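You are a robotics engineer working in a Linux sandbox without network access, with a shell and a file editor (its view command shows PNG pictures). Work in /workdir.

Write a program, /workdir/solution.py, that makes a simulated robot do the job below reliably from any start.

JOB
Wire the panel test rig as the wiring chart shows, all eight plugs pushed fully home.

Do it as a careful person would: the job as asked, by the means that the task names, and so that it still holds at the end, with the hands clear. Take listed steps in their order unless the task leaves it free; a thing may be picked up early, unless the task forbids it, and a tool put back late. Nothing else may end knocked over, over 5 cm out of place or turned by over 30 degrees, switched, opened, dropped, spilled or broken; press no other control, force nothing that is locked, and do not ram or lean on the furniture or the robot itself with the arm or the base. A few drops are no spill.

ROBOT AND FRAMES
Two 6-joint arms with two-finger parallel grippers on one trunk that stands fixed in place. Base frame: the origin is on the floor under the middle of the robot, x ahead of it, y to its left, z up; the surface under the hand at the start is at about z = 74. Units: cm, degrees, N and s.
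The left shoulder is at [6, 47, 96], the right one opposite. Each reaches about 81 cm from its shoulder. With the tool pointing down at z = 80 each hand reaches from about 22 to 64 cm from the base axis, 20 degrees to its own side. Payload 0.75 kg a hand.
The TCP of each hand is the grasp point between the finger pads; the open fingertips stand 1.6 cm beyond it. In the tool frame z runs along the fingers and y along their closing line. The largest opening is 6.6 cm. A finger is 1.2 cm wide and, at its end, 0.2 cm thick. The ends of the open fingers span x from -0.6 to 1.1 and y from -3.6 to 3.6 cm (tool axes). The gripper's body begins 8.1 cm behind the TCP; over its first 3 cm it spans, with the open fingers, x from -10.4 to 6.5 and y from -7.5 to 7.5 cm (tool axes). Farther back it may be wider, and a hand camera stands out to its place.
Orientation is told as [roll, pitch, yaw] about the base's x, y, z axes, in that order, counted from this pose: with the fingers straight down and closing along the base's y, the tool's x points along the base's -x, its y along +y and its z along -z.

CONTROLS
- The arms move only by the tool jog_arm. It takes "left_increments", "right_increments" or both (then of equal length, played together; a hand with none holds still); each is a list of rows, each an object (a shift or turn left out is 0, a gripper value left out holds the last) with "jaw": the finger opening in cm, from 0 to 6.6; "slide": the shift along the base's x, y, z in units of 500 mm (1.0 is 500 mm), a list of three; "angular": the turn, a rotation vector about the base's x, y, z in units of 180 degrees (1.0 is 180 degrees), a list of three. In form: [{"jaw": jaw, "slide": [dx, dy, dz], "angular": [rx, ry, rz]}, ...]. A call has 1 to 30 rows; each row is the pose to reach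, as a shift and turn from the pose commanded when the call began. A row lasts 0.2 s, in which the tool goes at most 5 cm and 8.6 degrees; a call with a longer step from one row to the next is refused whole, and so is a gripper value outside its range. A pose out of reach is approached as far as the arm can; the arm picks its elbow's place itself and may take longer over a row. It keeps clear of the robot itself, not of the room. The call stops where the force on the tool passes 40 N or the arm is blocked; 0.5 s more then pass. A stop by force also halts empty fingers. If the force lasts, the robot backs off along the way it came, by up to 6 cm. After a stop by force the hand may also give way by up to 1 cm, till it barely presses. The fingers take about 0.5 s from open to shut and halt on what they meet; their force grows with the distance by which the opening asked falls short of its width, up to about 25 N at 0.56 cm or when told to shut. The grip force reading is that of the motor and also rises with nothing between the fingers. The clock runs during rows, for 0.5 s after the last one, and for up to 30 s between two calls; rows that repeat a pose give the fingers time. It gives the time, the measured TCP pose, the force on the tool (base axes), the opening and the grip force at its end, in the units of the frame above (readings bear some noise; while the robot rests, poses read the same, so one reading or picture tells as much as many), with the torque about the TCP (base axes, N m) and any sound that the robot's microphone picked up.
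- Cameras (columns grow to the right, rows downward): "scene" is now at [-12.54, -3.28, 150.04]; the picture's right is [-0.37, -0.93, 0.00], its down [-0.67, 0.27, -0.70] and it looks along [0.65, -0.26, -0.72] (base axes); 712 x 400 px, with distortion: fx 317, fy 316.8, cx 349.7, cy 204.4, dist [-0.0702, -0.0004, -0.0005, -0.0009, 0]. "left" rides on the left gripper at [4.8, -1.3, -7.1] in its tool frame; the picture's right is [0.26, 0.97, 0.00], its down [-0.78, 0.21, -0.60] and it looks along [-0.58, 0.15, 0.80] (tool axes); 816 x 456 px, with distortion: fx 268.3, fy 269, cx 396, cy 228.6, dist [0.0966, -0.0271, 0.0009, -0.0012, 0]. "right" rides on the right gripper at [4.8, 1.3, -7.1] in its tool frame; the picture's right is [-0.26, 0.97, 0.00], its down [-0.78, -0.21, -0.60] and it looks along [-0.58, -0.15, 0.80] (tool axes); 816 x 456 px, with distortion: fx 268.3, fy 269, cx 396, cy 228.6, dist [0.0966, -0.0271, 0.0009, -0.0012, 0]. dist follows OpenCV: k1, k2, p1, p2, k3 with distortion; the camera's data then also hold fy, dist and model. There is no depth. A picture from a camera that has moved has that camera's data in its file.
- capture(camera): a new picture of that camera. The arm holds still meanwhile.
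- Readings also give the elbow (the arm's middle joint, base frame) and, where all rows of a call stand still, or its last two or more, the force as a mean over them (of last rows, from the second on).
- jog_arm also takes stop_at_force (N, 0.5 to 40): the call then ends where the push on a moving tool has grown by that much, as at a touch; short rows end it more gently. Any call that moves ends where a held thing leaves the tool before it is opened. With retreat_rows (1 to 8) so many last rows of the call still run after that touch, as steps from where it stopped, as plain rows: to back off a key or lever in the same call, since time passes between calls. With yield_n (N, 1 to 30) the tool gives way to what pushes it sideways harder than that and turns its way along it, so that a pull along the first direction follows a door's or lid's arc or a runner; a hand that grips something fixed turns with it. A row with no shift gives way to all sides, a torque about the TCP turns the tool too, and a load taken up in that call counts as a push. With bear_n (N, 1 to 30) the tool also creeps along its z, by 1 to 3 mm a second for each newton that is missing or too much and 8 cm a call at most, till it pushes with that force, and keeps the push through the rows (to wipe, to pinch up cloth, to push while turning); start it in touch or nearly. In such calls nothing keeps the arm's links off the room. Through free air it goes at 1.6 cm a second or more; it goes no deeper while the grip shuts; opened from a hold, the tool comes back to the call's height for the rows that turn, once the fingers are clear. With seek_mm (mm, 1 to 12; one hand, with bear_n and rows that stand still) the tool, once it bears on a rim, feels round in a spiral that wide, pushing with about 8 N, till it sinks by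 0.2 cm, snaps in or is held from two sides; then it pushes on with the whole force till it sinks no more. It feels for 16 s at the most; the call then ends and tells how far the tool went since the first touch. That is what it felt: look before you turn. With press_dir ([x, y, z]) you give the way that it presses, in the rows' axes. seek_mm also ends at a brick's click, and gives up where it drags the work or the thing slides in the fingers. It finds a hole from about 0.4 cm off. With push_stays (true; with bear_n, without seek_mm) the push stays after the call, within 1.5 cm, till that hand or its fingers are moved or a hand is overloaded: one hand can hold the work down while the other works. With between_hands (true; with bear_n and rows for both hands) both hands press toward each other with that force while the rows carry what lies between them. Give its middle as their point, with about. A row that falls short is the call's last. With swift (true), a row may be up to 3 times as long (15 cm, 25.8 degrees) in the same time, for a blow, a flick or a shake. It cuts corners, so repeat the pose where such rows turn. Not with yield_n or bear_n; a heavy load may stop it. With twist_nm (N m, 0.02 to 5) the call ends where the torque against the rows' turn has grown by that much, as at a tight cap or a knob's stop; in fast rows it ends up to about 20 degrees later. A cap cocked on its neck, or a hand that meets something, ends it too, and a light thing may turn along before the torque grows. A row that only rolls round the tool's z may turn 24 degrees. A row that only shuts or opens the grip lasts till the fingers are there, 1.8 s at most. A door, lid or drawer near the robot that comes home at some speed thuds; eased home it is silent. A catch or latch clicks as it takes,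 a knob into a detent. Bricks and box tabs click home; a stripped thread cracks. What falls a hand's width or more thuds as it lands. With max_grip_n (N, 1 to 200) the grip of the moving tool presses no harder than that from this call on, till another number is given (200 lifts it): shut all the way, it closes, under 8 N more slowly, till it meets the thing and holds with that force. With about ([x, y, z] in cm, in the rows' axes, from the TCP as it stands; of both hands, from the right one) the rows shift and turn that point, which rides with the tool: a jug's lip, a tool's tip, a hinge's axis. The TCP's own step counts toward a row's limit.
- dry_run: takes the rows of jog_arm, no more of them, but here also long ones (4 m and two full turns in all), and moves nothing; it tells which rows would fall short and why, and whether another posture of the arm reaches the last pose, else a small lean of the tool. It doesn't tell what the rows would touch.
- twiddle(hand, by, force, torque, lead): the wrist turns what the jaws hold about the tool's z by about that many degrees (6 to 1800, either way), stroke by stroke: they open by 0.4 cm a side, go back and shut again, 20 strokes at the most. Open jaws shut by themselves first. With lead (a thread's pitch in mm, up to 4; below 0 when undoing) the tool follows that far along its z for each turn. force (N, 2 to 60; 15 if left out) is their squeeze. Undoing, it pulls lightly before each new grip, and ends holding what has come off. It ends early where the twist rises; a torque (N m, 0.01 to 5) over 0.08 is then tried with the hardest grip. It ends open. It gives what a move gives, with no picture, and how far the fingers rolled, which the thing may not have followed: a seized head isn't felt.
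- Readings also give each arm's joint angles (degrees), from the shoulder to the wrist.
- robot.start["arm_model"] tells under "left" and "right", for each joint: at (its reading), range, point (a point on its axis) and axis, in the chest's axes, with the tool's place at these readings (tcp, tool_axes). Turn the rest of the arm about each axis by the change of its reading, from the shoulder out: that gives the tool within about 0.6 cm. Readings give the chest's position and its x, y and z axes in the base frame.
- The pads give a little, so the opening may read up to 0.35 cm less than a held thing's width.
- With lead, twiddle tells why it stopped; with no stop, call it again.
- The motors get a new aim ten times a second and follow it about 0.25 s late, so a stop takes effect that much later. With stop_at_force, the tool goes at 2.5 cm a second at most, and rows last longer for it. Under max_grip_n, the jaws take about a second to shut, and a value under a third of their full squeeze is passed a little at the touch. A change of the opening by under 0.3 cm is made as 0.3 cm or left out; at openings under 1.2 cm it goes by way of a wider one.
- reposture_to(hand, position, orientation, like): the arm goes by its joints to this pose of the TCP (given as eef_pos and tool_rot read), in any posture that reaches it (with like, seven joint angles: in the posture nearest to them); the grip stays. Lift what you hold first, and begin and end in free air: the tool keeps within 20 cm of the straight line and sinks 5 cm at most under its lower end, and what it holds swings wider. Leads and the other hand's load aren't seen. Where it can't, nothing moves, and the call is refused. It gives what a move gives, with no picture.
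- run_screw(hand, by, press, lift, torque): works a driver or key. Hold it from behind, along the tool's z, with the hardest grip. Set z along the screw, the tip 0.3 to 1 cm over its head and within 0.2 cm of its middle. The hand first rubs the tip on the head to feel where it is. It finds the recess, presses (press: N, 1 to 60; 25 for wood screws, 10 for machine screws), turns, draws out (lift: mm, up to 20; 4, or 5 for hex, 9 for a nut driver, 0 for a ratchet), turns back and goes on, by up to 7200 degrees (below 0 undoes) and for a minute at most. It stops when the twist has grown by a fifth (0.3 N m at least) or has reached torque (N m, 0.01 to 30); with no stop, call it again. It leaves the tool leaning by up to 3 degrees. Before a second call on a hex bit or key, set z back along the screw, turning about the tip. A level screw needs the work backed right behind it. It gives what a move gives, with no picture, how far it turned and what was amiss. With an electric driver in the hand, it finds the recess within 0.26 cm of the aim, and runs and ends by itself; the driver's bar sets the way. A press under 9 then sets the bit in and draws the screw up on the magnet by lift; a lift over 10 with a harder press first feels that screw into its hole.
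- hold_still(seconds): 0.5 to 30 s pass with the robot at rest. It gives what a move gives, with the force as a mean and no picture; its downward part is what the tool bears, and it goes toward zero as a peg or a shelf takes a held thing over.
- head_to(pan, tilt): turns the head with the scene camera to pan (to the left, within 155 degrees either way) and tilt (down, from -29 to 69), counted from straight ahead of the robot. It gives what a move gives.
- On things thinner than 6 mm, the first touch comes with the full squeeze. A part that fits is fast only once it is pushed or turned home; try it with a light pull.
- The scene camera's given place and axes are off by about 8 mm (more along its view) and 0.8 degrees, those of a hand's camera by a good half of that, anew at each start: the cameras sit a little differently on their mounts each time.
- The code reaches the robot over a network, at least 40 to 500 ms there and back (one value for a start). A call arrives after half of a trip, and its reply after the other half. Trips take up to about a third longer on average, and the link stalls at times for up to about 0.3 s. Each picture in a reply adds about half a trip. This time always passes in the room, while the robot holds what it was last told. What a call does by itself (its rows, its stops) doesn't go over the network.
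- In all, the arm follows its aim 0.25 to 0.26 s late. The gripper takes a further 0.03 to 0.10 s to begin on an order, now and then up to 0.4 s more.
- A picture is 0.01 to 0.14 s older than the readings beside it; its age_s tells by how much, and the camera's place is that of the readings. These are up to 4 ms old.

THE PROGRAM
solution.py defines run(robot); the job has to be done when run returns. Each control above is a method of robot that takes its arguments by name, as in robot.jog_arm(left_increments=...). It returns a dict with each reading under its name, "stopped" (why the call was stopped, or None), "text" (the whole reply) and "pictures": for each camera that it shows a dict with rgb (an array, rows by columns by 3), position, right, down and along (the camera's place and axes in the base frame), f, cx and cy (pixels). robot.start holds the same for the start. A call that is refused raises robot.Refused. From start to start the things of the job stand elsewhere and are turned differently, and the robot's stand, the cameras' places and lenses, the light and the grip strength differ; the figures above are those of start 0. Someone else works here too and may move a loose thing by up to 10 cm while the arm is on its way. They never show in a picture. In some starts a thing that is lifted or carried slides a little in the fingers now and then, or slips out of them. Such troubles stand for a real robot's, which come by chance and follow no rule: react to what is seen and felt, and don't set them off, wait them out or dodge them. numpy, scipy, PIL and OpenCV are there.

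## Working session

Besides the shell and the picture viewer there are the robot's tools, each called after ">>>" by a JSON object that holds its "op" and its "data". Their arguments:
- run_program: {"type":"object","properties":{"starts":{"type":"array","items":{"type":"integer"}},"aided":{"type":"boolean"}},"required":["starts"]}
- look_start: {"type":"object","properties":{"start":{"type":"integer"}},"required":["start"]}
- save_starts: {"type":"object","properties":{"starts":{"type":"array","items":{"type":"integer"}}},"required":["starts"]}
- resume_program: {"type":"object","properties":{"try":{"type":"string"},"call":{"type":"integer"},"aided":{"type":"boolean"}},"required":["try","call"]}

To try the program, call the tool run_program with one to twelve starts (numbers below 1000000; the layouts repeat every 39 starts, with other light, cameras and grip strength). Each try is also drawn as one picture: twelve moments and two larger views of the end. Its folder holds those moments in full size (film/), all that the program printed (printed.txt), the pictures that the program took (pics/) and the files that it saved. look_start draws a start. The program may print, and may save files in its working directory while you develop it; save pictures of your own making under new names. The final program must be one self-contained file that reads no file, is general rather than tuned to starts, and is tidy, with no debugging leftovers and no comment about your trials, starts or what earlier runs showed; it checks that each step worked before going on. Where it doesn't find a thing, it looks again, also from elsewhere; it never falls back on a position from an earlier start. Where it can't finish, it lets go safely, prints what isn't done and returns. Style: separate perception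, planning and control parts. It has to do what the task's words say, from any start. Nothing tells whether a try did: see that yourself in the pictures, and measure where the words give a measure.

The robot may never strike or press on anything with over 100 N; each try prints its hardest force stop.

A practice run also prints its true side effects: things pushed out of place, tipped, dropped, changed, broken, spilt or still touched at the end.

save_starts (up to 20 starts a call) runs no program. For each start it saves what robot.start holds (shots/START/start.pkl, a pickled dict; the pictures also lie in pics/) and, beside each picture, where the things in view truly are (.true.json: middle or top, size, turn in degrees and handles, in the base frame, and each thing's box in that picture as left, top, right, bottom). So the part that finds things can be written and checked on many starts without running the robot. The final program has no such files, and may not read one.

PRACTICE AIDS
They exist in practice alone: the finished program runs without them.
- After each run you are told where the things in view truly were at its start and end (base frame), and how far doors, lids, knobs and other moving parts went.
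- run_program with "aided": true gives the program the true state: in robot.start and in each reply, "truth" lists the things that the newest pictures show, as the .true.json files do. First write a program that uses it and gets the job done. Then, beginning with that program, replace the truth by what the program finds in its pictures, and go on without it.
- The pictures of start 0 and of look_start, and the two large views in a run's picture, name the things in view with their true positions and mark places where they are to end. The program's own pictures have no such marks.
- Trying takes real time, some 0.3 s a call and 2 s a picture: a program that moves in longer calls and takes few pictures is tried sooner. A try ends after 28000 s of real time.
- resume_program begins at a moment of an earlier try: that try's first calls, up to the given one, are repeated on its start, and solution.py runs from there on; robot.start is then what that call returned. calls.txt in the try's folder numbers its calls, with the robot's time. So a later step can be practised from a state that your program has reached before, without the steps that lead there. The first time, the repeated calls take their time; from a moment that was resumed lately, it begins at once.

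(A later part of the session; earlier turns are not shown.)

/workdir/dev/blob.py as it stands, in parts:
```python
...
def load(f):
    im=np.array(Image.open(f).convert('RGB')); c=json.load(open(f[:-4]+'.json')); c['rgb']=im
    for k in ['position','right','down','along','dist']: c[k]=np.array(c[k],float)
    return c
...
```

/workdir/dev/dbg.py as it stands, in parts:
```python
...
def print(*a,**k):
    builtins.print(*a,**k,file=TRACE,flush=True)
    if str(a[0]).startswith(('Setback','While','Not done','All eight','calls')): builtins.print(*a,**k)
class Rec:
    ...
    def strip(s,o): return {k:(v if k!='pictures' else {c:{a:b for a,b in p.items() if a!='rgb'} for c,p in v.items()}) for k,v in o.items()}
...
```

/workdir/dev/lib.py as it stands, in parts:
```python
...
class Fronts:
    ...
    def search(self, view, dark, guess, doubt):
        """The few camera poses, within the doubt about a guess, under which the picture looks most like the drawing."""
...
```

```bash
cd /workdir && cat dev/src/20_model.py dev/src/34_board.py; cat dev/dbg.py; cat dev/stage2.py; cat dev/t41.py; cat dev/odd.sh; cat dev/brief.sh
```

```text
# ======================================================================================
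# The equipment
# ======================================================================================

# Body width and height; the tip's length, width and height; whether the tip is round; the mix of
# red, green and blue in which the plug stands out most; whether the tip stands out in it as well.
Kind = namedtuple("Kind", "width height tip round mix pale")
KINDS = {
    "red": Kind(1.3, 1.3, (1.0, 0.55, 0.55), True, (1.0, -0.6, -0.4), False),
    "yellow": Kind(1.2, 1.2, (1.4, 0.35, 0.35), True, (0.5, 0.5, -1.0), False),
    "blue": Kind(2.6, 1.2, (0.9, 1.7, 0.48), False, (-0.3, -0.7, 1.0), False),
    "white": Kind(1.6, 1.2, (0.9, 0.9, 0.75), False, (1.3, 0.0, -0.95), True),
}
BODY_LENGTH, BODY_ROUNDING = 2.8, 0.3
SLEEVE_LENGTH, SLEEVE_RADII = 1.0, (0.37, 0.255)
MIDDLE = posed((-BODY_LENGTH / 2, 0, 0))

# The wiring chart: the two sockets that each lead joins, with their y, the left one first.
CHART = {
    "red": (("supply OUT", 27.5), ("tester DC IN", 9.0)),
    "yellow": (("keypad OUT", 17.5), ("tester KEYS", 3.8)),
    "blue": (("tester SIGNAL", -1.8), ("panel SIGNAL", -18.0)),
    "white": (("tester LAMP", -7.2), ("panel LAMP", -25.0)),
}
SOCKET_HEIGHT = 3.2
SOCKET_SIZES = {"red": (0.66, 0.66), "yellow": (0.44, 0.44), "blue": (1.9, 0.6), "white": (1.04, 0.84)}
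BOX_HEIGHT = 7.6

# The print on the box fronts: text, y of its middle, z of its foot, height of its letters.
LABELS = (
    ("12 V SUPPLY", 27.5, 6.41, 0.69), ("OUT", 27.5, 4.45, 0.943),
    ("KEYPAD", 17.5, 5.89, 0.816), ("OUT", 17.5, 4.44, 0.943),
    ("PANEL TESTER", 1.0, 6.47, 0.572), ("DC IN", 8.98, 4.45, 0.943), ("KEYS", 3.8, 4.45, 0.943),
    ("SIGNAL", -1.8, 4.565, 0.708), ("LAMP", -7.2, 4.445, 0.943),
    ("TEST PANEL", -21.49, 5.955, 0.698), ("SIGNAL", -18.0, 4.555, 0.708), ("LAMP", -25.0, 4.435, 0.943),
)

# Its bold sans-serif letters, 50 units high: the advance, then the outlines.
FONT = {
    " ": (20.2,),
    "1": (40.4, "17,50 5,42 5,35 17,42 17,8 5,8 5,1 37,1 37,8 26,8 26,50"),
    "2": (40.4, "10,49 5,44 4,38 12,37 16,43 23,43 27,37 23,30 6,14 3,7 3,1 37,1 37,8 14,8 17,14 33,28 36,38 "
                "33,47 25,51 16,51"),
    "A": (52.5, "19,50 1,1 11,1 15,14 35,14 39,1 49,1 31,50", "25,43 32,21 18,21"),
    "C": (52.5, "21,51 11,48 5,40 2,28 3,15 8,7 15,2 26,0 34,1 42,5 49,14 41,17 34,9 27,8 20,9 15,14 12,21 12,33 "
                "17,40 24,43 33,43 40,35 48,38 44,45 38,49 31,51"),
    "D": (52.5, "4,50 4,1 29,1 40,6 45,13 48,21 48,32 44,41 39,46 30,50",
          "14,43 25,43 34,38 38,27 35,14 27,8 14,8"),
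    "E": (48.5, "4,50 4,1 45,1 45,9 14,9 14,22 41,22 41,30 14,30 14,43 43,43 43,50"),
    "G": (56.5, "15,49 7,44 2,33 2,20 6,9 14,3 24,0 37,1 51,7 51,27 29,27 29,19 42,19 42,12 27,7 17,11 12,26 "
                "17,40 28,44 35,42 41,36 50,39 43,47 35,51 25,51"),
    "I": (20.2, "4,50 4,1 14,1 14,50"),
    "K": (52.5, "49,50 37,50 14,28 14,50 4,50 4,1 14,1 14,19 20,24 39,1 51,1 27,30"),
    "L": (44.4, "4,50 4,1 41,1 41,9 14,9 14,50"),
    "M": (60.5, "4,50 4,1 13,1 13,40 25,1 33,1 45,40 45,1 54,1 54,50 41,50 29,13 18,50"),
    "N": (52.5, "4,50 4,1 13,1 13,39 34,1 47,1 47,50 38,50 38,12 16,50"),
    "O": (56.5, "17,50 8,45 4,36 2,25 4,14 10,5 19,1 30,0 39,2 46,7 51,16 53,27 50,38 44,46 37,50 27,51",
          "23,43 33,43 41,36 42,21 36,9 22,8 14,16 12,30 16,39"),
    "P": (48.5, "4,50 4,1 14,1 14,18 33,19 41,24 45,34 42,45 31,50", "14,43 29,43 35,38 34,30 29,26 14,26"),
    "R": (52.5, "3,50 3,1 13,1 13,21 26,20 38,1 49,1 36,22 44,28 47,36 43,46 34,50",
          "13,43 31,43 36,39 36,33 32,28 13,28"),
    "S": (48.5, "14,50 8,48 4,43 4,32 11,25 31,20 35,15 32,9 25,8 16,9 11,15 1,13 7,4 14,1 26,0 35,2 42,7 45,16 "
                "42,23 36,28 16,32 13,38 19,44 28,43 33,38 43,39 38,48 30,51"),
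    "T": (44.4, "0,50 0,43 16,43 16,1 26,1 26,43 42,43 42,50"),
    "U": (52.5, "47,50 37,50 37,16 33,9 26,8 18,9 14,15 14,50 4,50 4,14 10,4 18,1 29,0 37,2 44,7 47,16"),
    "V": (48.5, "0,50 18,1 29,1 47,50 36,50 23,9 10,50"),
    "Y": (48.5, "45,50 34,50 23,29 11,50 0,50 18,21 18,1 28,1 28,21"),
}
KERNING = {"PA": -5.4, "LY": -6.7, "L ": -1.3}

# One finger in the tool frame, with y counted outward from half the opening: the corners of
# its wedge (the first three are its tip), and the round knuckle above it.
WEDGE = np.array([[-0.2, 0, 1.56], [0.776, 0, 1.585], [0.754, 0.166, 1.662],
                  [-2.576, 0.67, -5.04], [2.631, 0.574, -4.498], [1.86, 2.527, -3.686]])
KNUCKLE = np.array([[1.66 + 1.03 * np.cos(a), y, -4.94 + 1.03 * np.sin(a)]
                    for a in np.linspace(0, 2 * np.pi, 12, endpoint=False) for y in (2.1, 2.7)]
                   + [[x, y, -7.0] for x in (-2.6, 2.0) for y in (0.8, 2.7)])
FINGERTIP = np.array([0.29, 0.0, 1.6])
FINGERS_DOWN = frame(np.diag([-1.0, 1.0, -1.0]))
WIDE_OPEN = 6.6
SIDES = {"left": 1, "right": -1}
WRIST = 20.0                        # behind the TCP
PLATE_FRONT = 18.0                  # of the plate that the arms stand on, in the base frame


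def nominal_mount(side):
    """The hand camera in the tool frame, as drawn."""
    sign = SIDES[side]
    along = np.array([-0.577, 0.153 * sign, 0.802])
    right = np.array([0.256 * sign, 0.967, 0.0])
    left_vectors, _, right_vectors = np.linalg.svd(np.stack([right, np.cross(along, right), along], 1))
    return frame(left_vectors @ right_vectors, [4.8, -1.3 * sign, -7.1])


def both_fingers(points, gap):
    return [(points + [0, gap / 2, 0]) * [1, sign, 1] for sign in (1, -1)]


HAND = np.concatenate(both_fingers(np.r_[WEDGE, (WEDGE[:3] + WEDGE[3:]) / 2, KNUCKLE], 3.0)
                      + [list(itertools.product((-10.4, 6.5), (-7.5, 7.5), (-8.1, -11.1)))])
HAND_BACK = np.array([[3, -5.5, -8], [3, 5.5, -8], [3, 0, -15.5]])


def plug_parts(colour):
    """Point clouds whose convex hulls are a plug's body, cable sleeve and tip."""
    kind = KINDS[colour]
    count = np.arange(400) + 0.5
    rise, spin = 1 - count / 200, count * 2.39996
    ball = np.c_[np.sqrt(1 - rise ** 2) * np.cos(spin), np.sqrt(1 - rise ** 2) * np.sin(spin), rise]
    core = np.array([BODY_LENGTH, kind.width, kind.height]) / 2 - BODY_ROUNDING - 0.01
    body = np.sign(ball) * core + ball * BODY_ROUNDING - [BODY_LENGTH / 2, 0, 0]
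    angles = np.linspace(0, 2 * np.pi, 32, endpoint=False)
    ring = np.c_[0 * angles, np.cos(angles), np.sin(angles)]
    sleeve = np.r_[ring * SLEEVE_RADII[0] - [BODY_LENGTH, 0, 0],
                   ring * SLEEVE_RADII[1] - [BODY_LENGTH + SLEEVE_LENGTH, 0, 0]]
    tip = np.array(list(itertools.product((0, 1), (-0.5, 0.5), (-0.5, 0.5)))) * kind.tip
    return body, sleeve, tip


PARTS = {colour: plug_parts(colour) for colour in KINDS}


def solids_of(plugs):
    return [carried(pose, part) for colour, pose in plugs for part in PARTS[colour]]


def lying(colour, x, y, yaw=0.0):
    """The pose of a plug that lies flat on the board."""
    return posed((x, y, KINDS[colour].height / 2), yaw=yaw)


def seated(y):
    """The pose of a plug that is home in the socket at y."""
    return posed((0, y, SOCKET_HEIGHT))


# ---- The leads on the board ----------------------------------------------------------

Sighting = namedtuple("Sighting", "colour pose quality")


class BoardMap:
    """A picture redrawn from straight above, as the share of each cell that each lead's colour fills."""

    CELL, CORNER, SIZE = 0.1, np.array([-32.0, -46.0, 0.5]), (320, 920)
    POINTS = CORNER + CELL * np.stack([*np.indices(SIZE), np.zeros(SIZE)], -1)

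    def __init__(self, view, plugs=()):
        self.view = view
        usable = cv2.erode(view.clear * ~view.covered(view.pose, solids_of(plugs)), disc(7), borderValue=0)
        pixels = view.project(view.pose, self.POINTS)
        self.framed, top = sampled(usable, pixels) > 0.99, sampled(blurred(view.rgb, 0.6), pixels)
        usual = np.median(top[self.framed], 0) if self.framed.any() else np.ones(3)
        self.shown = self.framed & (top.max(2) > 0.3 * usual.max())
        top[~self.shown] = usual
        ground = cv2.medianBlur(top.astype(np.uint8), 71).astype(np.float32)
        red, green, blue = np.log((top + 10) / (ground + 10)).transpose(2, 0, 1)
        shares = {"red": red - green - 0.3 * np.maximum(green - blue, 0),
                  "yellow": green - blue - 0.2 * np.maximum(red - green, 0),
                  "blue": (blue - red) / 0.7,
                  "white": np.expm1(np.minimum(red, 1.5 * blue + 0.1))}
        self.shares = {colour: np.maximum(share, 0) * self.shown for colour, share in shares.items()}

    def stencil(self, colour, spot, yaw, half):
        """The cells that a plug with its middle at a spot fills, with the first piece of its cable."""
        pose = lying(colour, *spot[:2], yaw) @ inverse(MIDDLE)
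        body, sleeve, tip = PARTS[colour]
        cable = np.array(list(itertools.product((-2.2, 0), (-0.1, 0.1), (-0.1, 0)))) + [sleeve[:, 0].min(), 0, 0]
        eye, canvas = self.view.pose[:3, 3], np.zeros((2 * half + 1,) * 2, np.float32)
        for cloud, value in ((tip, 0.5 * KINDS[colour].pale), (body[::5], 1), (sleeve[::4], 1), (cable, 2)):
            rays = carried(pose, cloud) - eye
            cells = (eye + rays * (spot[2] - eye[2]) / rays[:, 2:] - spot)[:, 1::-1] / self.CELL + half
            cv2.fillConvexPoly(canvas, cv2.convexHull(np.round(cells * 8).astype(np.int32)), value, shift=3)
        return canvas

    def plug_near(self, colour, spot):
        """The plug that best explains the colour about a spot, if one does and it is in full view."""
        half, slack = 52, 12
        row, column = np.clip(np.round((spot - self.CORNER)[:2] / self.CELL), 0, np.array(self.SIZE) - 1).astype(int)
        spot, size = self.POINTS[row, column], 2 * (half + slack) + 1
        share, shown, framed = (np.pad(layer, half + slack)[row:row + size, column:column + size].astype(np.float32)
                                for layer in (self.shares[colour], self.shown, self.framed))
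        level = max(blurred(share, 2.5)[half:-half, half:-half].max(), 0.3)
        evidence = (np.minimum(share / level, 1) - 0.35) * shown
        matches = []
        for yaw in range(0, 360, 12):
            stencil = self.stencil(colour, spot, yaw, half)
            scores = cv2.matchTemplate(evidence.astype(np.float32), stencil, cv2.TM_CCORR)
            down, right = np.unravel_index(scores.argmax(), scores.shape)
            in_view = framed[down:, right:][:len(stencil), :len(stencil)][stencil > 0].mean()
            matches.append((scores.max(), *(spot[:2] + (np.array([down, right]) - slack) * self.CELL), yaw, in_view))
        score, x, y, yaw, in_view = max(matches)
        if score <= 0 or in_view <= 0.85:
            return None
        pose, quality = fit_lying(self.view, colour, lying(colour, x, y, yaw) @ inverse(MIDDLE))
        return Sighting(colour, pose, quality) if quality > 0.5 else None

    def plugs(self, colour):
        """The plugs of one colour that lie in view."""
        kernel = disc(12).astype(np.float32)
        fullness = cv2.filter2D(self.shares[colour], -1, kernel / kernel.sum())
        found = []
        for _ in range(5):
            if fullness.max() < 0.5:
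                break
            spot = self.POINTS[np.unravel_index(fullness.argmax(), fullness.shape)]
            fullness[np.linalg.norm(self.POINTS - spot, axis=2) < 1.2] = 0
            plug = self.plug_near(colour, spot)
            if plug:
                found.append(plug)
                local = np.abs(carried(inverse(plug.pose @ MIDDLE), self.POINTS))
                fullness[(local[..., 0] < 2.8) & (local[..., 1] < KINDS[colour].width / 2 + 0.7)] = 0
        return found


class Survey:
    """What several pictures of the board show together: the loose plugs, and the cells that each lead covers."""

    def __init__(self):
        self.sightings = []
        self.covers = {colour: np.zeros(BoardMap.SIZE, bool) for colour in KINDS}
        self.shown = np.zeros(BoardMap.SIZE, bool)

    def add(self, board):
        self.shown |= board.shown
        for colour in KINDS:
            self.covers[colour] |= board.shares[colour] > 0.35
            self.sightings += board.plugs(colour)

    def loose(self, colour, count=2):
        """The poses of the so many most certain plugs of a colour, from left to right."""
        poses = []
        for plug in sorted(self.sightings, key=lambda plug: -plug.quality):
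            if plug.colour == colour and all(apart(plug.pose @ MIDDLE, pose @ MIDDLE) > 1.2 for pose in poses):
                poses.append(plug.pose)
        return sorted(poses[:count], key=lambda pose: -pose[1, 3])




# ---- development instrumentation
import pickle, time, traceback
np.set_printoptions(suppress=True,precision=2,linewidth=200)
import builtins
TRACE=open('trace.txt','w')
def print(*a,**k):
    builtins.print(*a,**k,file=TRACE,flush=True)
    if str(a[0]).startswith(('Setback','While','Not done','All eight','calls')): builtins.print(*a,**k)
class Rec:
    def __init__(s,robot):
        s._r=robot; s.start=robot.start; s.Refused=robot.Refused; s.log=[('start',{},s.strip(robot.start))]; s.truth=robot.start.get('truth'); s.n=0; s.pics=0; s.views=[]; s.rig=None; s.note(robot.start)
    def note(s,o):
        if o.get('truth'):
            s.truth=o['truth']
            for t in s.truth:
                if 'rig' in t['name']: s.rig=posed((*t['centre'][:2],75),yaw=t['yaw']+90)@posed((8.95,0,0))
    def strip(s,o): return {k:(v if k!='pictures' else {c:{a:b for a,b in p.items() if a!='rgb'} for c,p in v.items()}) for k,v in o.items()}
    def __getattr__(s,name):
        def f(**kw):
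            o=getattr(s._r,name)(**kw); s.log.append((name,kw,s.strip(o))); s.n+=1; s.note(o); s.pics+=name=='capture'
            ex=[l[:200] for l in o.get('text','').split('\n') if l and not l.startswith(('left_','right_','time','chest','head','stops so far')) and 'joints allow' not in l] if name!='capture' else []
            if ex and ex!=['heard: snap']: print(f'   #{s.n}',ex)
            return o
        return f
def deg(d): return np.r_[np.degrees(d[:3]),d[3:]]
def pp(P): return '(%.2f %.2f %.2f | %.1f %.1f %.1f)'%(*P[:3,3],*Rotation.from_matrix(P[:3,:3]).as_euler('xyz',degrees=True))
def truths(k):
    if R.rig is None: return ''
    return 'TRUE '+' '.join('(%.2f %.2f %.2f|%d %d)'%(*carried(inverse(R.rig),t['centre']),t['yaw']+90-heading(R.rig),t['tilt']) for t in R.truth if t['name']==k+' plug')
def wrap(cls,name,after=None,before=None):
    f=getattr(cls,name)
    def g(*a,**k):
        if before: before(*a,**k)
        o=f(*a,**k)
        if after: after(o,*a,**k)
        return o
    setattr(cls,name,g)
def _b(h,v,tool,joints,plugs): v.exp=h.calibration.camera(h.side,tool,joints)
def _a(o,h,v,tool,joints,plugs): print(f'   #{R.n} pic{R.pics} {h.side[0]} like {o[0]:.3f} ink {o[1]:.1f}',deg(offset(v.pose,v.exp)),'' if v.located else 'NOT LOCATED')
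wrap(Hand,'locate',_a,_b)
wrap(Hand,'picture',lambda v,h: R.views.append((R.pics,R.n,h.side,{'pose':v.pose,'gap':v.gap},h.mount)))
wrap(Hand,'look',lambda v,h,p: R.views[-1][3].update(pose=v.pose))
wrap(Job,'find_rig',lambda o,j: print('rig',pp(j.calibration.rig),'true',R.rig is not None and pp(R.rig)))
wrap(Job,'survey',lambda S,j,c: print(f"#{R.n} t={j.hands['left'].readings['time']:.0f} pic{R.pics} survey",' '.join(f"{p.colour[0]}({p.pose[0,3]:.1f},{p.pose[1,3]:.1f},{heading(p.pose):.0f},q{p.quality:.1f})" for p in S.sightings)))
wrap(Planner,'next_move',lambda m,*a: print('MOVE',m and f"{m.colour} {m.side} lean {m.lean} {pp(m.plug)} -> {pp(m.goal)} end {m.end}"))
wrap(BoardMap,'plug_near',lambda p,b,k,spot: b.view.pose[2,3]<25 and print('   hover',p and f'{pp(p.pose)} q{p.quality:.2f}',truths(k)))
wrap(Job,'grasp',lambda o,j,h,m: print(f'   #{R.n} took gap {h.gap} held',deg(offset(grip_pose(m.lean)@h.held,np.eye(4)))))
wrap(Job,'look_at_held',lambda o,j,h,m: print('   held change',deg(offset(inverse(STATE['held'])@h.held,np.eye(4))),'plug',pp(h.fingers@h.held),truths(m.colour)),lambda j,h,m: STATE.update(held=h.held))
def _pb(h,*a): STATE['press']=h; STATE['trace']=[]; print('   before press',pp(h.fingers@h.held),'F %.0f'%-h.read('force')[0])
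def _pa(o,h,*a): STATE['press']=None; print(f'   #{R.n} press',bool(h.snapped or o<.1),' '.join(STATE['trace']),pp(h.fingers@h.held),h.gap)
wrap(Hand,'press',_pa,_pb)
wrap(Hand,'jog',lambda o,h,*a,**k: STATE.get('press') is h and STATE['trace'].append('%.2f/%.0f%s'%((h.fingers@h.held)[0,3],-h.read('force')[0],'*' if 'snap' in str(o.get('heard')) else '')))
wrap(Hand,'move',lambda o,h,*a,**k: k.get('pace')==0.2 and print('   creep (%.2f %.2f %.2f)'%tuple((h.fingers@h.held)[:3,3]),end=''))
_fp=fit_plugged
def fit_plugged(view,k,seat):
    o=_fp(view,k,seat); print('   inspect',k,pp(o[0]),'q%.2f'%o[1],truths(k)); return o
_fh=fit_held
def fit_held(*a):
    o=_fh(*a); print('   heldfit q%.2f'%o[1]); return o
wrap(Hand,'bear_down',lambda o,h,f: print(f'   #{R.n} brace',pp(h.fingers@frame(place=FINGERTIP)),h.read('force')))
wrap(Job,'clear',None,lambda j,h: h.fingers[2,3]<3 and h.gap<.5 and print('   unbrace',pp(h.fingers@frame(place=FINGERTIP)),h.read('force')))
STATE={}
_run=run
def run(robot):
    global R
    R=Rec(robot); t=time.process_time()
    try: _run(R)
    except Exception: traceback.print_exc(); print(traceback.format_exc())
    finally:
        import resource
        print('calls',R.n,'MB',resource.getrusage(0).ru_maxrss//1024,'pics',R.pics,'cpu',round(time.process_time()-t),'time',max(l[2].get('time') or 0 for l in R.log))
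        pickle.dump(R.log,open('log.pkl','wb')); pickle.dump([(i,n,s,d['pose'],d['gap'],m) for i,n,s,d,m in R.views],open('views.pkl','wb'))


# staged: let plugs fall at random moments of a carry
DROP={'left':6,'armed':False,'rng':np.random.default_rng()}
_carry=Job.carry
def _c(j,hand,colour,goal):
    DROP['armed']=DROP['left']>0 and DROP['rng'].random()<0.4; DROP['colour']=colour
    try: _carry(j,hand,colour,goal)
    finally: DROP['armed']=False
Job.carry=_c
_jog=Hand.jog
def _j(h,steps,jaw=None,**k):
    if not DROP['armed']: return _jog(h,steps,jaw,**k)
    DROP['armed']=False; DROP['left']-=1
    n=int(DROP['rng'].integers(3,len(steps)))
    rows=[{"angular": (s[:3]/np.pi).tolist(),"slide": (s[3:]/50).tolist()} for s in steps[:n+2]]
    rows[n-1]['jaw']=h.gap+0.6
    h.readings.update(h.robot.jog_arm(**{f"{h.side}_increments": rows}))
    print('DROP',DROP['colour'],pp(h.fingers@h.held))
    raise Setback('staged drop')
Hand.jog=_j
wrap(Job,'survey',lambda S,j,c: c and len(c)==1 and [print('   odd',t['name'],truths(t['name'].split()[0])) for t in R.truth if 'plug' in t['name'] and (t['centre'][2]<75.45 or 75.95<t['centre'][2]<77.9 or abs(t['tilt']-90)>20)])
import sys,glob,re,os
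sys.path.insert(0,'dev')
exec(open('dev/lib.py').read())
def fouls2(tool,gap,plugs):
    edges = np.linspace(WEDGE[:3], WEDGE[3:], 16).reshape(-1, 3)
    P = carried(tool, np.concatenate(both_fingers(edges, gap)))
    P=P[P[:,2]<4.2]
    best=9
    for c,pose in plugs:
        d=np.abs(P[:,:2]-(pose@MIDDLE)[:2,3])-[1.4,KINDS[c].width/2]
        best=min(best,np.linalg.norm(np.maximum(d,0),axis=1).min())
    return best
out=[]
for d in sorted(glob.glob('runs/0[12]*')+glob.glob('runs/03*')):
    f=d+'/trace.txt' if os.path.exists(d+'/trace.txt') else d+'/printed.txt'
    if not os.path.exists(f): continue
    S=[];pend=None
    for l in open(f):
        g=re.match(r'MOVE (\w+) (\w+) lean (\d+) \((\S+) (\S+) \S+ \| \S+ \S+ (\S+)\) -> \((\S+) (\S+) \S+ \| (\S+) .* end (\w+)',l)
        if g:
            c=g[1]; p=lying(c,float(g[4]),float(g[5]),float(g[6]))
            out.append((fouls2(p@grip_pose(int(g[3])),KINDS[c].width+2,S),d,l.strip()[:90]))
            pend=(c,seated(float(g[8]))) if g[10]!='None' else None
        elif ' press True' in l and pend: S.append(pend); pend=None
out.sort()
print(len(out))
for o in out[:12]: print('%.2f'%o[0],o[1],o[2])
#!/bin/bash
# odd.sh RUN : like brief.sh, but only what is unusual
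/workdir/dev/brief.sh $1 | sed -E 's/ [rbwy][LR](\/[0-9]+)?\([-0-9,]*\)>\([-0-9,]*\)/./g; s/\([-0-9,]*\)!(\{B\})?\[ok [0-9]+st (1[0-9]|2[0-6])N -?0\.[01][0-9]\*\]/\1/g' | grep -v -E "All eight|calls |^$"
#!/bin/bash
# brief.sh RUN : the short story of each try
for d in /workdir/runs/$1*; do echo "== $(basename $d)"; python3 - $d <<'P'
import sys,re,os
o=[];m=''
for l in open(sys.argv[1]+('/trace.txt' if os.path.exists(sys.argv[1]+'/trace.txt') else '/printed.txt')):
    l=l.rstrip()
    if l.startswith('MOVE'):
        g=re.match(r'MOVE (\w)\w* (\w)\w* lean (\d+) \((\S+) (\S+) \S+ \| \S+ \S+ (\S+)\) -> \((\S+) (\S+) \S+ \| (\S+) .* end (\w+)',l)
        o.append(' '+(f"{g[1]}{g[2].upper()}{'' if g[3]=='20' else '/'+g[3]}({float(g[4]):.0f},{float(g[5]):.0f},{float(g[6]):.0f})"+(f">({float(g[7]):.0f},{float(g[8]):.0f})" if g[10]=='None' else '!') if g else 'NOMOVE'))
    elif ' press ' in l and '#' in l:
        t=re.findall(r'(-?\d+\.\d+)/(-?\d+)(\*?)',l); o.append(f"[{'ok' if 'True' in l else 'MISS'} {len(t)-1}st {max(int(a[1]) for a in t)}N {t[-1][0]}{'*' if '*' in l else ''}]")
    elif 'inspect' in l:
        g=re.search(r'\((\S+) .* q(\S+)',l)
        if float(g[1])<-.12 or float(g[2])<.7: o.append(f'<insp {g[1]} q{g[2]}>')
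    elif 'hover' in l:
        g=re.search(r' q(\S+)',l)
        if not g or float(g[1])<.85: o.append(f'<hover {g and g[1]}>')
    elif 'heldfit' in l:
        if float(l.split('q')[1])<.6: o.append('<'+l.strip()+'>')
    elif 'held change' in l:
        v=[float(a) for a in re.search(r'\[(.*?)\]',l)[1].split()]
        if abs(v[1])>4 or max(map(abs,v[3:]))>.25: o.append(f'<held {v[1]:.0f}deg {v[3]:.2f} {v[5]:.2f}>')
    elif 'NOT LOCATED' in l:
        g=re.search(r'(pic\d+) \w like (\S+) ink (\S+)',l)
        if float(g[3])>.3: o.append(f'<{g[1]} like {g[2]} ink {g[3]}>')
    elif 'unbrace' in l: pass
    elif ' brace ' in l: o.append('{B}')
    elif ' like ' in l or 'took gap' in l or 'survey' in l or 'before press' in l or l.startswith('rig'): pass
    else: o.append('\n  '+l[:220]+'\n')
print(''.join(o).replace('\n\n','\n'))
P
done
```

```bash
cd /workdir && ls; ls dev | head -100; ls tries 2>/dev/null | tail -20
```

```text
dev
pics
runs
shots
solution.py
start0
view
D37.pkl
base.py
blob.py
brief.sh
build.sh
chk120.png
chk137.png
chk142.png
dbg.py
e1.py
e2.py
e3.py
e4.py
ed.py
findcases.pkl
fing.py
font.pkl
hard.pkl
layouts.pkl
lib.py
loc.py
m0.pkl
m1.pkl
mkfont.py
mkfont2.py
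mktpl.py
mont.py
mosaic.py
mosaic2.py
mountcal.py
odd.sh
plot.py
plug.py
poses.pkl
rec.py
replay.py
rv.py
sfm.py
sheet.png
sheet.py
shotposes.pkl
solution_32of32.py
solution_clean_v2.py
src
src_v2
stage1.py
stage2.py
sum.py
t1.py
t10.py
t11.py
t12.py
t13.py
t14.py
t15.py
t16.py
t17.py
t18.py
t19.py
t2.py
t20.py
t21.py
t22.py
t23.py
t24.py
t25.py
t26.py
t27.py
t28.py
t3.py
t30.py
t31.py
t32.py
t33.py
t34.py
t35.py
t36.py
t37.py
t38.py
t39.py
t4.py
t40.py
t41.py
t42.py
t43.py
t44.py
t45.py
t5.py
t6.py
t7.py
t8.py
t9.py
tb.py
tb2.py
tpl.py
x0.py
x1.py
x2.py
x3.py
x4.py
```

```bash
cd /workdir && cat dev/t45.py; cat dev/lib.py | head -30; cat dev/t30.py | head -60; python3 - <<'P'
import pickle
s=pickle.load(open('shots/0/start.pkl','rb'))
import pprint
for side in ('left','right'):
    m=s['arm_model'][side]
    for k,v in m.items(): print(side,k,v)
P
```

```text
import glob,re,os,numpy as np,collections
T=collections.defaultdict(list)
for d in sorted(glob.glob('runs/02[1-9]_*')+glob.glob('runs/0[3-9]*')):
    f=d+'/trace.txt' if os.path.exists(d+'/trace.txt') else d+'/printed.txt'
    if not os.path.exists(f): continue
    ink=None
    for l in open(f):
        g=re.match(r'MOVE (\w+) (\w+) lean (\d+) .* -> \((\S+) (\S+) \S+ \| (\S+) ',l)
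        if g: key=(g[1],float(g[5]),g[2],g[3],round(abs(float(g[6]))))
        g=re.search(r'like (\S+) ink (\S+)',l)
        if g: last=(float(g[1]),float(g[2]))
        if 'heldfit' in l: ink=last
        if ' press ' in l and '#' in l and ink:
            t=re.findall(r'(-?\d+\.\d+)/(-?\d+)(\*?)',l); pk=max(int(a[1]) for a in t)
            T[key].append((ink[1],ink[0],max(float(a[0]) for a in t)<-.5,pk>26 or '*' not in l)); ink=None
for k in sorted(T):
    A=np.array(T[k],float); print(k,len(A),'ink min %.1f med %.1f like min %.2f miss %d hard %d'%(A[:,0].min(),np.median(A[:,0]),A[:,1].min(),A[:,2].sum(),A[:,3].sum()-A[:,2].sum()))
"""Wires the panel test rig: four leads, eight plugs, each pushed home.

Lengths are in cm.  All work is planned in the rig's frame: the origin is on the board, in
the plane of the four box fronts and in the middle of the rig; x points into the boxes, y to
the left, z up.  A plug's frame has its origin at the front of the body, x along the tip.
"""
import itertools
from collections import Counter, namedtuple
from contextlib import contextmanager
from functools import partial

import cv2
import numpy as np
from scipy.spatial.transform import Rotation


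# ======================================================================================
# Geometry
# ======================================================================================

def turn(vector):
    """The rotation matrix of a rotation vector in radians."""
    return cv2.Rodrigues(np.asarray(vector, float))[0]


def frame(rotation=np.eye(3), place=(0, 0, 0)):
    pose = np.eye(4)
    pose[:3, :3], pose[:3, 3] = rotation, place
    return pose

from replay import *
import resource
R=Fake(sys.argv[1]); t=time.process_time(); w=time.time()
if len(sys.argv)>2: cv2.setNumThreads(1)
try: lib.run(R)
except Stop: pass
print(R.i,'cpu',time.process_time()-t,'wall',time.time()-w,'MB',resource.getrusage(0).ru_maxrss//1024)
left at [54.86, 30.65, 0.0, 55.53, 0.01, 95.23, 54.51]
left range [[-175.0, 175.0], [-104.0, 70.0], [0.0, 0.0], [2.0, 178.0], [-175.0, 175.0], [-105.0, 126.0], [-175.0, 175.0]]
left point [[6.0, 47.0, -4.81], [6.0, 47.0, 0.0], [6.0, 47.0, 0.0], [17.75, 30.31, 22.77], [29.24, 13.99, 24.11], [34.98, 5.83, 24.78], [34.83, 6.04, 14.31]]
left axis [[0.0, 0.0, -1.0], [0.8178, 0.5756, 0.0], [0.0, 0.0, 0.0], [0.8178, 0.5756, 0.0], [-0.5743, 0.8159, -0.0668], [0.8178, 0.5755, -0.0002], [0.0143, -0.0199, 0.9997]]
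left slides [False, False, False, False, False, False, False]
left tcp [34.7, 6.23, 4.81]
left tool_axes [[-0.9999, 0.0053, 0.0136], [0.0056, 0.9998, 0.0199], [-0.0135, 0.0199, -0.9997]]
right at [50.45, 9.26, 0.0, 72.18, 0.08, 99.79, 50.08]
right range [[-175.0, 175.0], [-104.0, 70.0], [0.0, 0.0], [2.0, 178.0], [-175.0, 175.0], [-105.0, 126.0], [-175.0, 175.0]]
right point [[6.0, -47.0, -4.8], [6.0, -47.0, 0.0], [6.0, -47.0, 0.0], [12.82, -38.75, 28.65], [25.41, -23.5, 31.63], [31.71, -15.87, 33.12], [31.55, -16.04, 22.65]]
right axis [[0.0, 0.0, 1.0], [-0.771, 0.6368, 0.0], [0.0, 0.0, 0.0], [-0.771, 0.6368, 0.0], [0.6297, 0.7625, 0.1489], [-0.7712, 0.6366, 0.0014], [-0.0147, -0.0156, -0.9998]]
right slides [False, False, False, False, False, False, False]
right tcp [31.42, -16.18, 13.15]
right tool_axes [[-0.9999, -0.0057, 0.014], [-0.0059, 0.9999, -0.0155], [-0.0139, -0.0156, -0.9998]]
```

```bash
cd /workdir && grep -l "Planner" dev/t*.py; ls runs | tail -30; cat dev/build.sh
```

```text
dev/t16.py
dev/t31.py
dev/t33.py
030_start143
030_start144
031_start116
031_start142
032_start11
032_start22
032_start27
032_start7
033_start142
033_start145
033_start146
033_start147
033_start148
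033_start149
033_start150
033_start151
034_start152
034_start153
034_start154
034_start155
034_start156
034_start157
034_start158
034_start159
035_start153
035_start160
035_start161
035_start162
035_start163
035_start164
#!/bin/bash
# build.sh [extra files]: library parts + extras -> solution.py ; library alone -> dev/lib.py
cd /workdir
cat dev/src/[1-5]*.py > dev/lib.py
cat dev/lib.py "$@" > solution.py
python3 -c "import ast;ast.parse(open('solution.py').read())"
```

```bash
cd /workdir && cat dev/t33.py; echo -----; cat dev/t31.py; echo ----; cat dev/replay.py; cat dev/t44.py
```

```text
from replay import *
for run in ('runs/021_start61','runs/023_start65','runs/022_start62'):
    R=Fake(run); rig=[t for t in R.start['truth'] if 'rig' in t['name']][0]
    rig=posed((*rig['centre'][:2],75),yaw=rig['yaw']+90)@posed((8.95,0,0))
    c=Calibration({s:Arm(R.start,s) for s in SIDES},rig); P=Planner(c)
    print(run,rig[:3,3])
    for y in (-25,3.8,27.5):
      for x in (-1.0,-1.5,-2,-2.5,-3,-4):
        row=[]
        for yaw in range(-180,180,20):
            p=lying('red',x-1.4,y,yaw)@inverse(MIDDLE)
            ok=[l for s in SIDES for l in P.LEANS if P.effort(s,(p@grip_pose(l))[None])[0]<np.inf and all(c.reading_for(s,p@t)[1]>3 for t in (grip_pose(l),hover_pose(l)))]
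            row.append(str(len(ok)) if ok else '.')
        print(y,x,' '.join(row))
-----
from replay import *
import resource,tracemalloc
def mb(): return resource.getrusage(0).ru_maxrss//1024
print('import',mb())
R=Fake(sys.argv[1],14); print('log',mb())
tracemalloc.start()
def wrap(cls,name):
    f=getattr(cls,name)
    def g(*a,**k):
        tracemalloc.reset_peak(); c=tracemalloc.get_traced_memory()[0]
        o=f(*a,**k); p=tracemalloc.get_traced_memory()[1]
        if p-c>15e6: print(cls.__name__,name,'base %.0f extra %.0f'%(c/1e6,(p-c)/1e6),mb())
        return o
    setattr(cls,name,g)
for c,n in ((Fronts,'__init__'),(Fronts,'search'),(Fronts,'align'),(BoardMap,'__init__'),(BoardMap,'plugs'),(Planner,'next_move'),(View,'rays'),(View,'__init__')): wrap(c,n)
try: lib.run(R)
except Stop: pass
print(mb())
----
"""Replays a logged try through the library up to a picture number; hooks can look inside."""
import sys,glob,pickle,time; sys.path.insert(0,'dev')
import lib
from lib import *
from PIL import Image
np.set_printoptions(suppress=True,precision=2,linewidth=220)
class Stop(BaseException): pass
class Fake:
    class Refused(Exception): pass
    def __init__(s,run,last=999):
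        s.log=pickle.load(open(run+'/log.pkl','rb')); s.start=s.log[0][2]; s.i=0; s.pics=0; s.last=last
        s.files=[f for f in sorted(glob.glob(f'{run}/pics/*.png'),key=lambda f:int(f.split('/')[-1].split('_')[0])) if '/000_' not in f]
    def __getattr__(s,name):
        def f(**kw):
            s.i+=1
            if s.i>=len(s.log): raise Stop()
            n,_,o=s.log[s.i]
            if n!=name: print('DIVERGED at',s.i,n,name); raise Stop()
            if n=='capture':
                s.pics+=1
                if s.pics>s.last: raise Stop()
                for p in o['pictures'].values(): p['rgb']=np.array(Image.open(s.files[s.pics-1]).convert('RGB'))
            return o
        return f
def deg(d): return np.r_[np.degrees(d[:3]),d[3:]]
def grab(run,pics):
    """The inputs of every locate call on these pictures."""
    R=Fake(run,max(pics)); out=[]; orig=Hand.locate
    def loc(h,view,tool,joints,plugs):
        if R.pics in pics:
            e,_,d=h.calibration.expect(h.side,tool,joints); out.append((R.pics,view,e,d,list(plugs)))
        return orig(h,view,tool,joints,plugs)
    Hand.locate=loc
    try: lib.run(R)
    except Stop: pass
    Hand.locate=orig
    return out
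import glob,re,os,numpy as np,sys,pickle
np.set_printoptions(suppress=True,precision=2,linewidth=200)
rows=[]
for d in sorted(glob.glob('runs/02[1-9]_*')+glob.glob('runs/0[3-9]*')):
    if not os.path.exists(d+'/log.pkl') or '024_start82' in d or d[5:8]<sys.argv[1]: continue
    L=pickle.load(open(d+'/log.pkl','rb'))
    f=d+'/trace.txt' if os.path.exists(d+'/trace.txt') else d+'/printed.txt'
    for l in open(f):
        if l.startswith('MOVE'):
            g=re.match(r'MOVE (\w+) (\w+) lean (\d+) .* -> \((\S+) (\S+) \S+ \| (\S+) ',l)
            if g: key=(g[1],float(g[5]),g[2])
        elif ' press ' in l and '#' in l:
            t=re.findall(r'(-?\d+\.\d+)/(-?\d+)(\*?)',l); n=int(re.search(r'#(\d+)',l)[1])
            if float(t[0][0])>-.55 or len(t)<3: continue
            p=[float(a) for a in re.search(r'\((\S+) (\S+) (\S+) \| (\S+) (\S+) (\S+)\)',l).groups()]
            pk=max(int(a[1]) for a in t); hard=pk>26 or '*' not in l
            s=key[2]; end=np.array(L[n][2][s+'_eef_pos'])
            P=np.array([np.array(L[n-len(t)+1+i][2][s+'_eef_pos'])-end+[0,p[1]-key[1],p[2]-3.2] for i in range(len(t))]); X=np.array([float(a[0]) for a in t])
            if X.max()<-.5: continue
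            i=np.argmax(X>-.62); sg=1 if s=='right' else -1
            rows.append((['red','yellow','blue','white'].index(key[0]),pk,hard,P[0,1]*sg,P[0,2],P[i,1]*sg,P[i,2]))
A=np.array(rows,float); print(len(A),'hard %.3f'%A[:,2].mean(),'peak by colour',[A[A[:,0]==c,1].mean().round(1) for c in range(4)],[A[A[:,0]==c,2].mean().round(2) for c in range(4)])
for c in range(4): A[A[:,0]==c,1]-=A[A[:,0]==c,1].mean()
for j,nm in ((3,'dy0'),(4,'dz0'),(5,'dy in'),(6,'dz in')):
    o=A[A[:,j].argsort()]
    print(nm,' | '.join('%.2f: %+.1f %.2f'%(b[:,j].mean(),b[:,1].mean(),b[:,2].mean()) for b in np.array_split(o,6)))
```

```bash
cd /workdir && cat > dev/t46.py <<'P'
# per MOVE: min wrist bend, max forearm roll, over the dbg logs
import glob,re,os,pickle,numpy as np
rows=[]
for d in sorted(glob.glob('runs/02[5-9]_*')+glob.glob('runs/03*')):
    if not os.path.exists(d+'/log.pkl') or not os.path.exists(d+'/trace.txt'): continue
    log=pickle.load(open(d+'/log.pkl','rb'))
    marks=[];n=0
    for l in open(d+'/trace.txt'):
        g=re.search(r'#(\d+)',l)
        if g: n=int(g[1])
        if l.startswith('MOVE') and 'lean' in l: marks.append((n,l.strip()))
    marks.append((len(log),''))
    for (a,l),(b,_) in zip(marks,marks[1:]):
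        side=l.split()[2]
        J=np.array([e[2][side+'_joint angles'] for e in log[a:b] if side+'_joint angles' in e[2]])
        if len(J): rows.append((J[:,5].min(),np.abs(J[:,4]).max(),np.abs(J[:,6]).max(),os.path.basename(d),l[5:110]))
print(len(rows))
A=np.array([r[:3] for r in rows])
print('min bend pct',np.percentile(A[:,0],[0,1,5,10,25,50]))
print('roll pct',np.percentile(A[:,1],[50,75,90,95,99,100]))
for r in sorted(rows,key=lambda r:-r[1])[:45]: print('%.0f %.0f %.0f'%r[:3],*r[3:])
print()
for r in sorted(rows,key=lambda r:r[0])[:25]: print('%.0f %.0f %.0f'%r[:3],*r[3:])
P
python3 dev/t46.py
```

```text
566
min bend pct [-60.4     7.085  11.925  14.85   22.5    29.5  ]
roll pct [ 29.1    37.4    46.25   55.125  76.43  171.4  ]
-60 171 176 035_start162 yellow right lean 30 (-13.44 -10.88 0.60 | -0.1 0.0 25.4) -> (-15.19 8.70 0.60 | 0.0 0.0 30.2) end None
9 89 110 035_start163 yellow right lean 20 (-6.55 -31.62 0.60 | -0.0 0.0 -20.3) -> (-7.50 -20.96 0.60 | 0.0 0.0 1.7) end None
25 82 125 031_start142 white right lean 20 (-6.42 -4.62 0.60 | 0.1 0.1 0.2) -> (0.00 -7.20 3.20 | 0.0 0.0 0.0) end 0
6 82 99 025_start105 yellow right lean 20 (-6.52 -31.68 0.60 | -0.0 0.0 -22.1) -> (-7.50 -20.96 0.60 | 0.0 0.0 1.7) end None
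8 80 98 035_start163 yellow right lean 20 (-6.51 -22.54 0.60 | -0.0 0.0 -1.0) -> (-10.10 -9.47 0.60 | 0.0 0.0 22.1) end None
10 79 104 025_start89 yellow right lean 20 (-6.47 -31.51 0.60 | -0.0 0.0 -14.5) -> (-7.50 -20.95 0.60 | 0.0 0.0 2.0) end None
6 75 89 025_start105 yellow right lean 20 (-6.50 -22.59 0.60 | -0.0 0.0 -1.9) -> (-10.10 -9.47 0.60 | 0.0 0.0 22.1) end None
10 75 110 025_start100 yellow right lean 20 (-6.52 -31.69 0.60 | -0.0 0.0 -22.1) -> (-7.50 -20.95 0.60 | 0.0 0.0 2.2) end None
27 70 120 035_start163 white right lean 30 (-8.08 -3.90 0.60 | 0.0 0.1 1.1) -> (0.00 -7.20 3.20 | 0.0 0.0 0.0) end 0
10 69 120 035_start164 blue right lean 30 (-12.27 -11.16 0.60 | -0.0 0.1 -22.1) -> (0.00 -18.00 3.20 | 0.0 0.0 0.0) end 1
27 68 118 035_start163 white right lean 30 (-4.25 -7.07 0.60 | -0.0 0.0 -7.5) -> (0.00 -7.20 3.20 | 0.0 0.0 0.0) end 0
16 66 117 035_start161 blue right lean 30 (-4.26 -17.92 0.59 | 0.1 0.2 -30.4) -> (0.00 -18.00 3.20 | 0.0 0.0 0.0) end 1
10 66 113 033_start142 yellow right lean 20 (-6.54 -31.63 0.60 | -0.0 0.1 -20.9) -> (-15.04 -18.33 0.60 | 0.0 0.0 -13.8) end Non
11 65 93 025_start89 yellow right lean 20 (-6.55 -22.58 0.60 | -0.0 0.0 -0.9) -> (-10.10 -9.47 0.60 | 0.0 0.0 22.1) end None
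10 65 116 025_start88 yellow right lean 20 (-6.68 -31.75 0.60 | -0.0 0.1 -23.5) -> (-15.04 -18.32 0.60 | 0.0 0.0 -13.2) end Non
10 65 95 025_start100 yellow right lean 20 (-6.46 -22.58 0.60 | -0.0 0.0 -1.5) -> (-10.10 -9.47 0.60 | 0.0 0.0 22.1) end None
13 63 99 031_start142 yellow right lean 20 (-5.71 -31.59 0.60 | -0.0 0.0 -28.4) -> (-10.01 -13.17 0.60 | 0.0 0.0 -7.0) end None
10 63 107 033_start150 yellow right lean 20 (-6.38 -31.67 0.60 | -0.0 0.1 -21.0) -> (-15.09 -18.49 0.60 | 0.0 0.0 -20.5) end Non
7 60 86 035_start153 blue right lean 30 (-3.97 -2.17 0.60 | 0.2 0.2 37.6) -> (0.00 -1.80 3.20 | 0.0 0.0 0.0) end 0
23 58 94 031_start142 yellow right lean 30 (-11.89 9.97 0.60 | 0.1 0.0 25.7) -> (0.00 17.50 3.20 | 0.0 0.0 0.0) end 0
9 58 82 025_start105 white right lean 20 (-6.34 -13.58 0.60 | -0.1 0.0 2.5) -> (0.00 -25.00 3.20 | 0.0 0.0 0.0) end 1
14 57 108 033_start149 yellow right lean 20 (-6.50 -31.72 0.60 | -0.0 0.0 -21.2) -> (-15.04 -18.33 0.60 | 0.0 0.0 -13.6) end Non
6 56 70 031_start142 yellow right lean 20 (-5.93 -22.42 0.60 | -0.0 0.0 1.1) -> (-7.61 -7.46 0.60 | 0.0 0.0 22.7) end None
31 56 114 035_start161 blue right lean 30 (-2.96 -17.99 0.59 | 0.2 0.2 -22.9) -> (0.00 -18.00 3.20 | 0.0 0.0 0.0) end 1
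15 56 112 025_start94 yellow right lean 20 (-6.53 -31.62 0.60 | -0.0 0.0 -21.1) -> (-15.04 -18.33 0.60 | 0.0 0.0 -13.7) end Non
11 56 86 035_start163 white right lean 20 (-6.35 -13.56 0.60 | -0.1 0.1 2.5) -> (0.00 -25.00 3.20 | 0.0 0.0 0.0) end 1
23 56 110 031_start142 yellow right lean 20 (-9.64 -12.90 0.60 | -0.1 0.0 -15.1) -> (0.00 3.80 3.20 | 0.0 0.0 0.0) end 1
6 55 66 035_start163 yellow right lean 20 (-10.03 -9.40 0.60 | -0.1 0.0 27.8) -> (-7.63 5.58 0.60 | 0.0 0.0 24.7) end None
14 55 108 034_start152 yellow right lean 20 (-6.54 -31.74 0.60 | -0.0 0.0 -21.7) -> (-15.04 -18.35 0.60 | 0.0 0.0 -14.6) end Non
25 55 91 035_start164 blue right lean 30 (-10.70 4.23 0.60 | 0.2 0.1 4.1) -> (0.00 -1.80 3.20 | 0.0 0.0 0.0) end 0
19 53 88 034_start159 yellow right lean 20 (-6.46 -31.75 0.60 | -0.0 0.0 -25.6) -> (-15.09 -18.50 0.60 | 0.0 0.0 -20.9) end Non
12 52 82 033_start151 yellow right lean 20 (-6.52 -22.59 0.60 | -0.1 0.0 -1.3) -> (-10.10 -9.47 0.60 | 0.0 0.0 22.1) end None
25 52 112 025_start105 yellow right lean 20 (-7.38 -21.06 0.60 | -0.1 0.0 -37.7) -> (-7.51 1.20 0.60 | 0.0 0.0 8.3) end None
12 52 112 025_start90 yellow right lean 20 (-6.57 -31.73 0.60 | -0.0 0.0 -20.9) -> (-15.04 -18.35 0.60 | 0.0 0.0 -14.3) end Non
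13 52 82 025_start73 yellow right lean 20 (-6.57 -22.53 0.60 | -0.1 0.0 -0.5) -> (-10.10 -9.47 0.60 | 0.0 0.0 22.1) end None
26 51 113 035_start163 yellow right lean 20 (-7.32 -21.07 0.60 | -0.1 0.0 -35.3) -> (-7.51 1.18 0.60 | 0.0 0.0 7.2) end None
13 51 108 035_start161 yellow right lean 20 (-6.64 -31.62 0.60 | -0.0 0.0 -20.5) -> (-15.04 -18.32 0.60 | 0.0 0.0 -13.4) end Non
17 50 84 034_start155 yellow right lean 20 (-6.52 -31.73 0.60 | -0.0 0.0 -24.9) -> (-15.09 -18.48 0.60 | 0.0 0.0 -20.1) end Non
15 50 70 035_start164 blue right lean 30 (-13.06 9.66 0.60 | 0.3 0.2 26.1) -> (0.00 -1.80 3.20 | 0.0 0.0 0.0) end 0
13 50 76 031_start116 yellow right lean 20 (-6.52 -31.60 0.60 | -0.0 0.1 -21.0) -> (-15.04 -18.34 0.60 | 0.0 0.0 -14.0) end Non
15 50 108 035_start160 yellow right lean 20 (-6.54 -31.73 0.60 | -0.1 0.0 -21.1) -> (-12.52 -21.21 0.60 | 0.0 0.0 -8.5) end None
22 50 112 033_start150 yellow right lean 20 (-15.06 -18.48 0.60 | -0.1 0.0 -37.1) -> (0.00 3.80 3.20 | 0.0 0.0 0.0) end 1
16 50 73 034_start156 yellow right lean 20 (-6.56 -31.61 0.60 | -0.0 0.1 -20.5) -> (-15.04 -18.35 0.60 | 0.0 0.0 -14.5) end Non
13 49 70 034_start152 yellow right lean 20 (-6.50 -22.61 0.60 | -0.1 0.0 -1.4) -> (-10.10 -9.47 0.60 | 0.0 0.0 22.2) end None
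14 49 73 033_start149 yellow right lean 20 (-6.50 -22.58 0.60 | -0.0 -0.0 -1.1) -> (-10.10 -9.47 0.60 | 0.0 0.0 22.1) end None

-60 171 176 035_start162 yellow right lean 30 (-13.44 -10.88 0.60 | -0.1 0.0 25.4) -> (-15.19 8.70 0.60 | 0.0 0.0 30.2) end None
5 46 52 025_start105 yellow right lean 20 (-10.11 -9.28 0.60 | -0.1 -0.0 30.8) -> (-7.63 5.58 0.60 | 0.0 0.0 24.6) end None
6 75 89 025_start105 yellow right lean 20 (-6.50 -22.59 0.60 | -0.0 0.0 -1.9) -> (-10.10 -9.47 0.60 | 0.0 0.0 22.1) end None
6 82 99 025_start105 yellow right lean 20 (-6.52 -31.68 0.60 | -0.0 0.0 -22.1) -> (-7.50 -20.96 0.60 | 0.0 0.0 1.7) end None
6 56 70 031_start142 yellow right lean 20 (-5.93 -22.42 0.60 | -0.0 0.0 1.1) -> (-7.61 -7.46 0.60 | 0.0 0.0 22.7) end None
6 55 66 035_start163 yellow right lean 20 (-10.03 -9.40 0.60 | -0.1 0.0 27.8) -> (-7.63 5.58 0.60 | 0.0 0.0 24.7) end None
7 60 86 035_start153 blue right lean 30 (-3.97 -2.17 0.60 | 0.2 0.2 37.6) -> (0.00 -1.80 3.20 | 0.0 0.0 0.0) end 0
8 3 42 033_start150 yellow right lean 20 (-6.52 -22.56 0.60 | -0.0 0.0 -1.0) -> (-7.58 -9.54 0.60 | 0.0 0.0 19.1) end None
8 9 34 035_start162 yellow right lean 20 (-6.53 -22.50 0.60 | -0.0 0.0 -0.5) -> (-12.62 -10.42 0.60 | 0.0 0.0 24.3) end None
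8 80 98 035_start163 yellow right lean 20 (-6.51 -22.54 0.60 | -0.0 0.0 -1.0) -> (-10.10 -9.47 0.60 | 0.0 0.0 22.1) end None
8 42 56 033_start142 yellow right lean 20 (-6.48 -22.57 0.60 | -0.0 0.0 -1.5) -> (-10.10 -9.47 0.60 | 0.0 0.0 22.2) end None
9 45 64 025_start100 yellow right lean 20 (-10.23 -9.45 0.60 | 0.0 -0.1 33.1) -> (-7.63 5.58 0.60 | 0.0 0.0 24.5) end None
9 47 67 025_start88 yellow right lean 20 (-6.66 -22.49 0.60 | -0.0 0.0 -1.0) -> (-10.10 -9.48 0.60 | 0.0 0.0 21.9) end None
9 89 110 035_start163 yellow right lean 20 (-6.55 -31.62 0.60 | -0.0 0.0 -20.3) -> (-7.50 -20.96 0.60 | 0.0 0.0 1.7) end None
9 58 82 025_start105 white right lean 20 (-6.34 -13.58 0.60 | -0.1 0.0 2.5) -> (0.00 -25.00 3.20 | 0.0 0.0 0.0) end 1
9 19 66 035_start162 yellow right lean 20 (-12.43 -10.60 0.60 | -0.0 0.0 25.5) -> (-15.19 8.70 0.60 | 0.0 0.0 30.2) end None
10 66 113 033_start142 yellow right lean 20 (-6.54 -31.63 0.60 | -0.0 0.1 -20.9) -> (-15.04 -18.33 0.60 | 0.0 0.0 -13.8) end Non
10 79 104 025_start89 yellow right lean 20 (-6.47 -31.51 0.60 | -0.0 0.0 -14.5) -> (-7.50 -20.95 0.60 | 0.0 0.0 2.0) end None
10 63 107 033_start150 yellow right lean 20 (-6.38 -31.67 0.60 | -0.0 0.1 -21.0) -> (-15.09 -18.49 0.60 | 0.0 0.0 -20.5) end Non
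10 42 60 025_start89 yellow right lean 20 (-10.22 -9.42 0.60 | 0.0 0.1 31.7) -> (-7.63 5.58 0.60 | 0.0 0.0 24.6) end None
10 69 120 035_start164 blue right lean 30 (-12.27 -11.16 0.60 | -0.0 0.1 -22.1) -> (0.00 -18.00 3.20 | 0.0 0.0 0.0) end 1
10 65 116 025_start88 yellow right lean 20 (-6.68 -31.75 0.60 | -0.0 0.1 -23.5) -> (-15.04 -18.32 0.60 | 0.0 0.0 -13.2) end Non
10 75 110 025_start100 yellow right lean 20 (-6.52 -31.69 0.60 | -0.0 0.0 -22.1) -> (-7.50 -20.95 0.60 | 0.0 0.0 2.2) end None
10 65 95 025_start100 yellow right lean 20 (-6.46 -22.58 0.60 | -0.0 0.0 -1.5) -> (-10.10 -9.47 0.60 | 0.0 0.0 22.1) end None
11 56 86 035_start163 white right lean 20 (-6.35 -13.56 0.60 | -0.1 0.1 2.5) -> (0.00 -25.00 3.20 | 0.0 0.0 0.0) end 1
```

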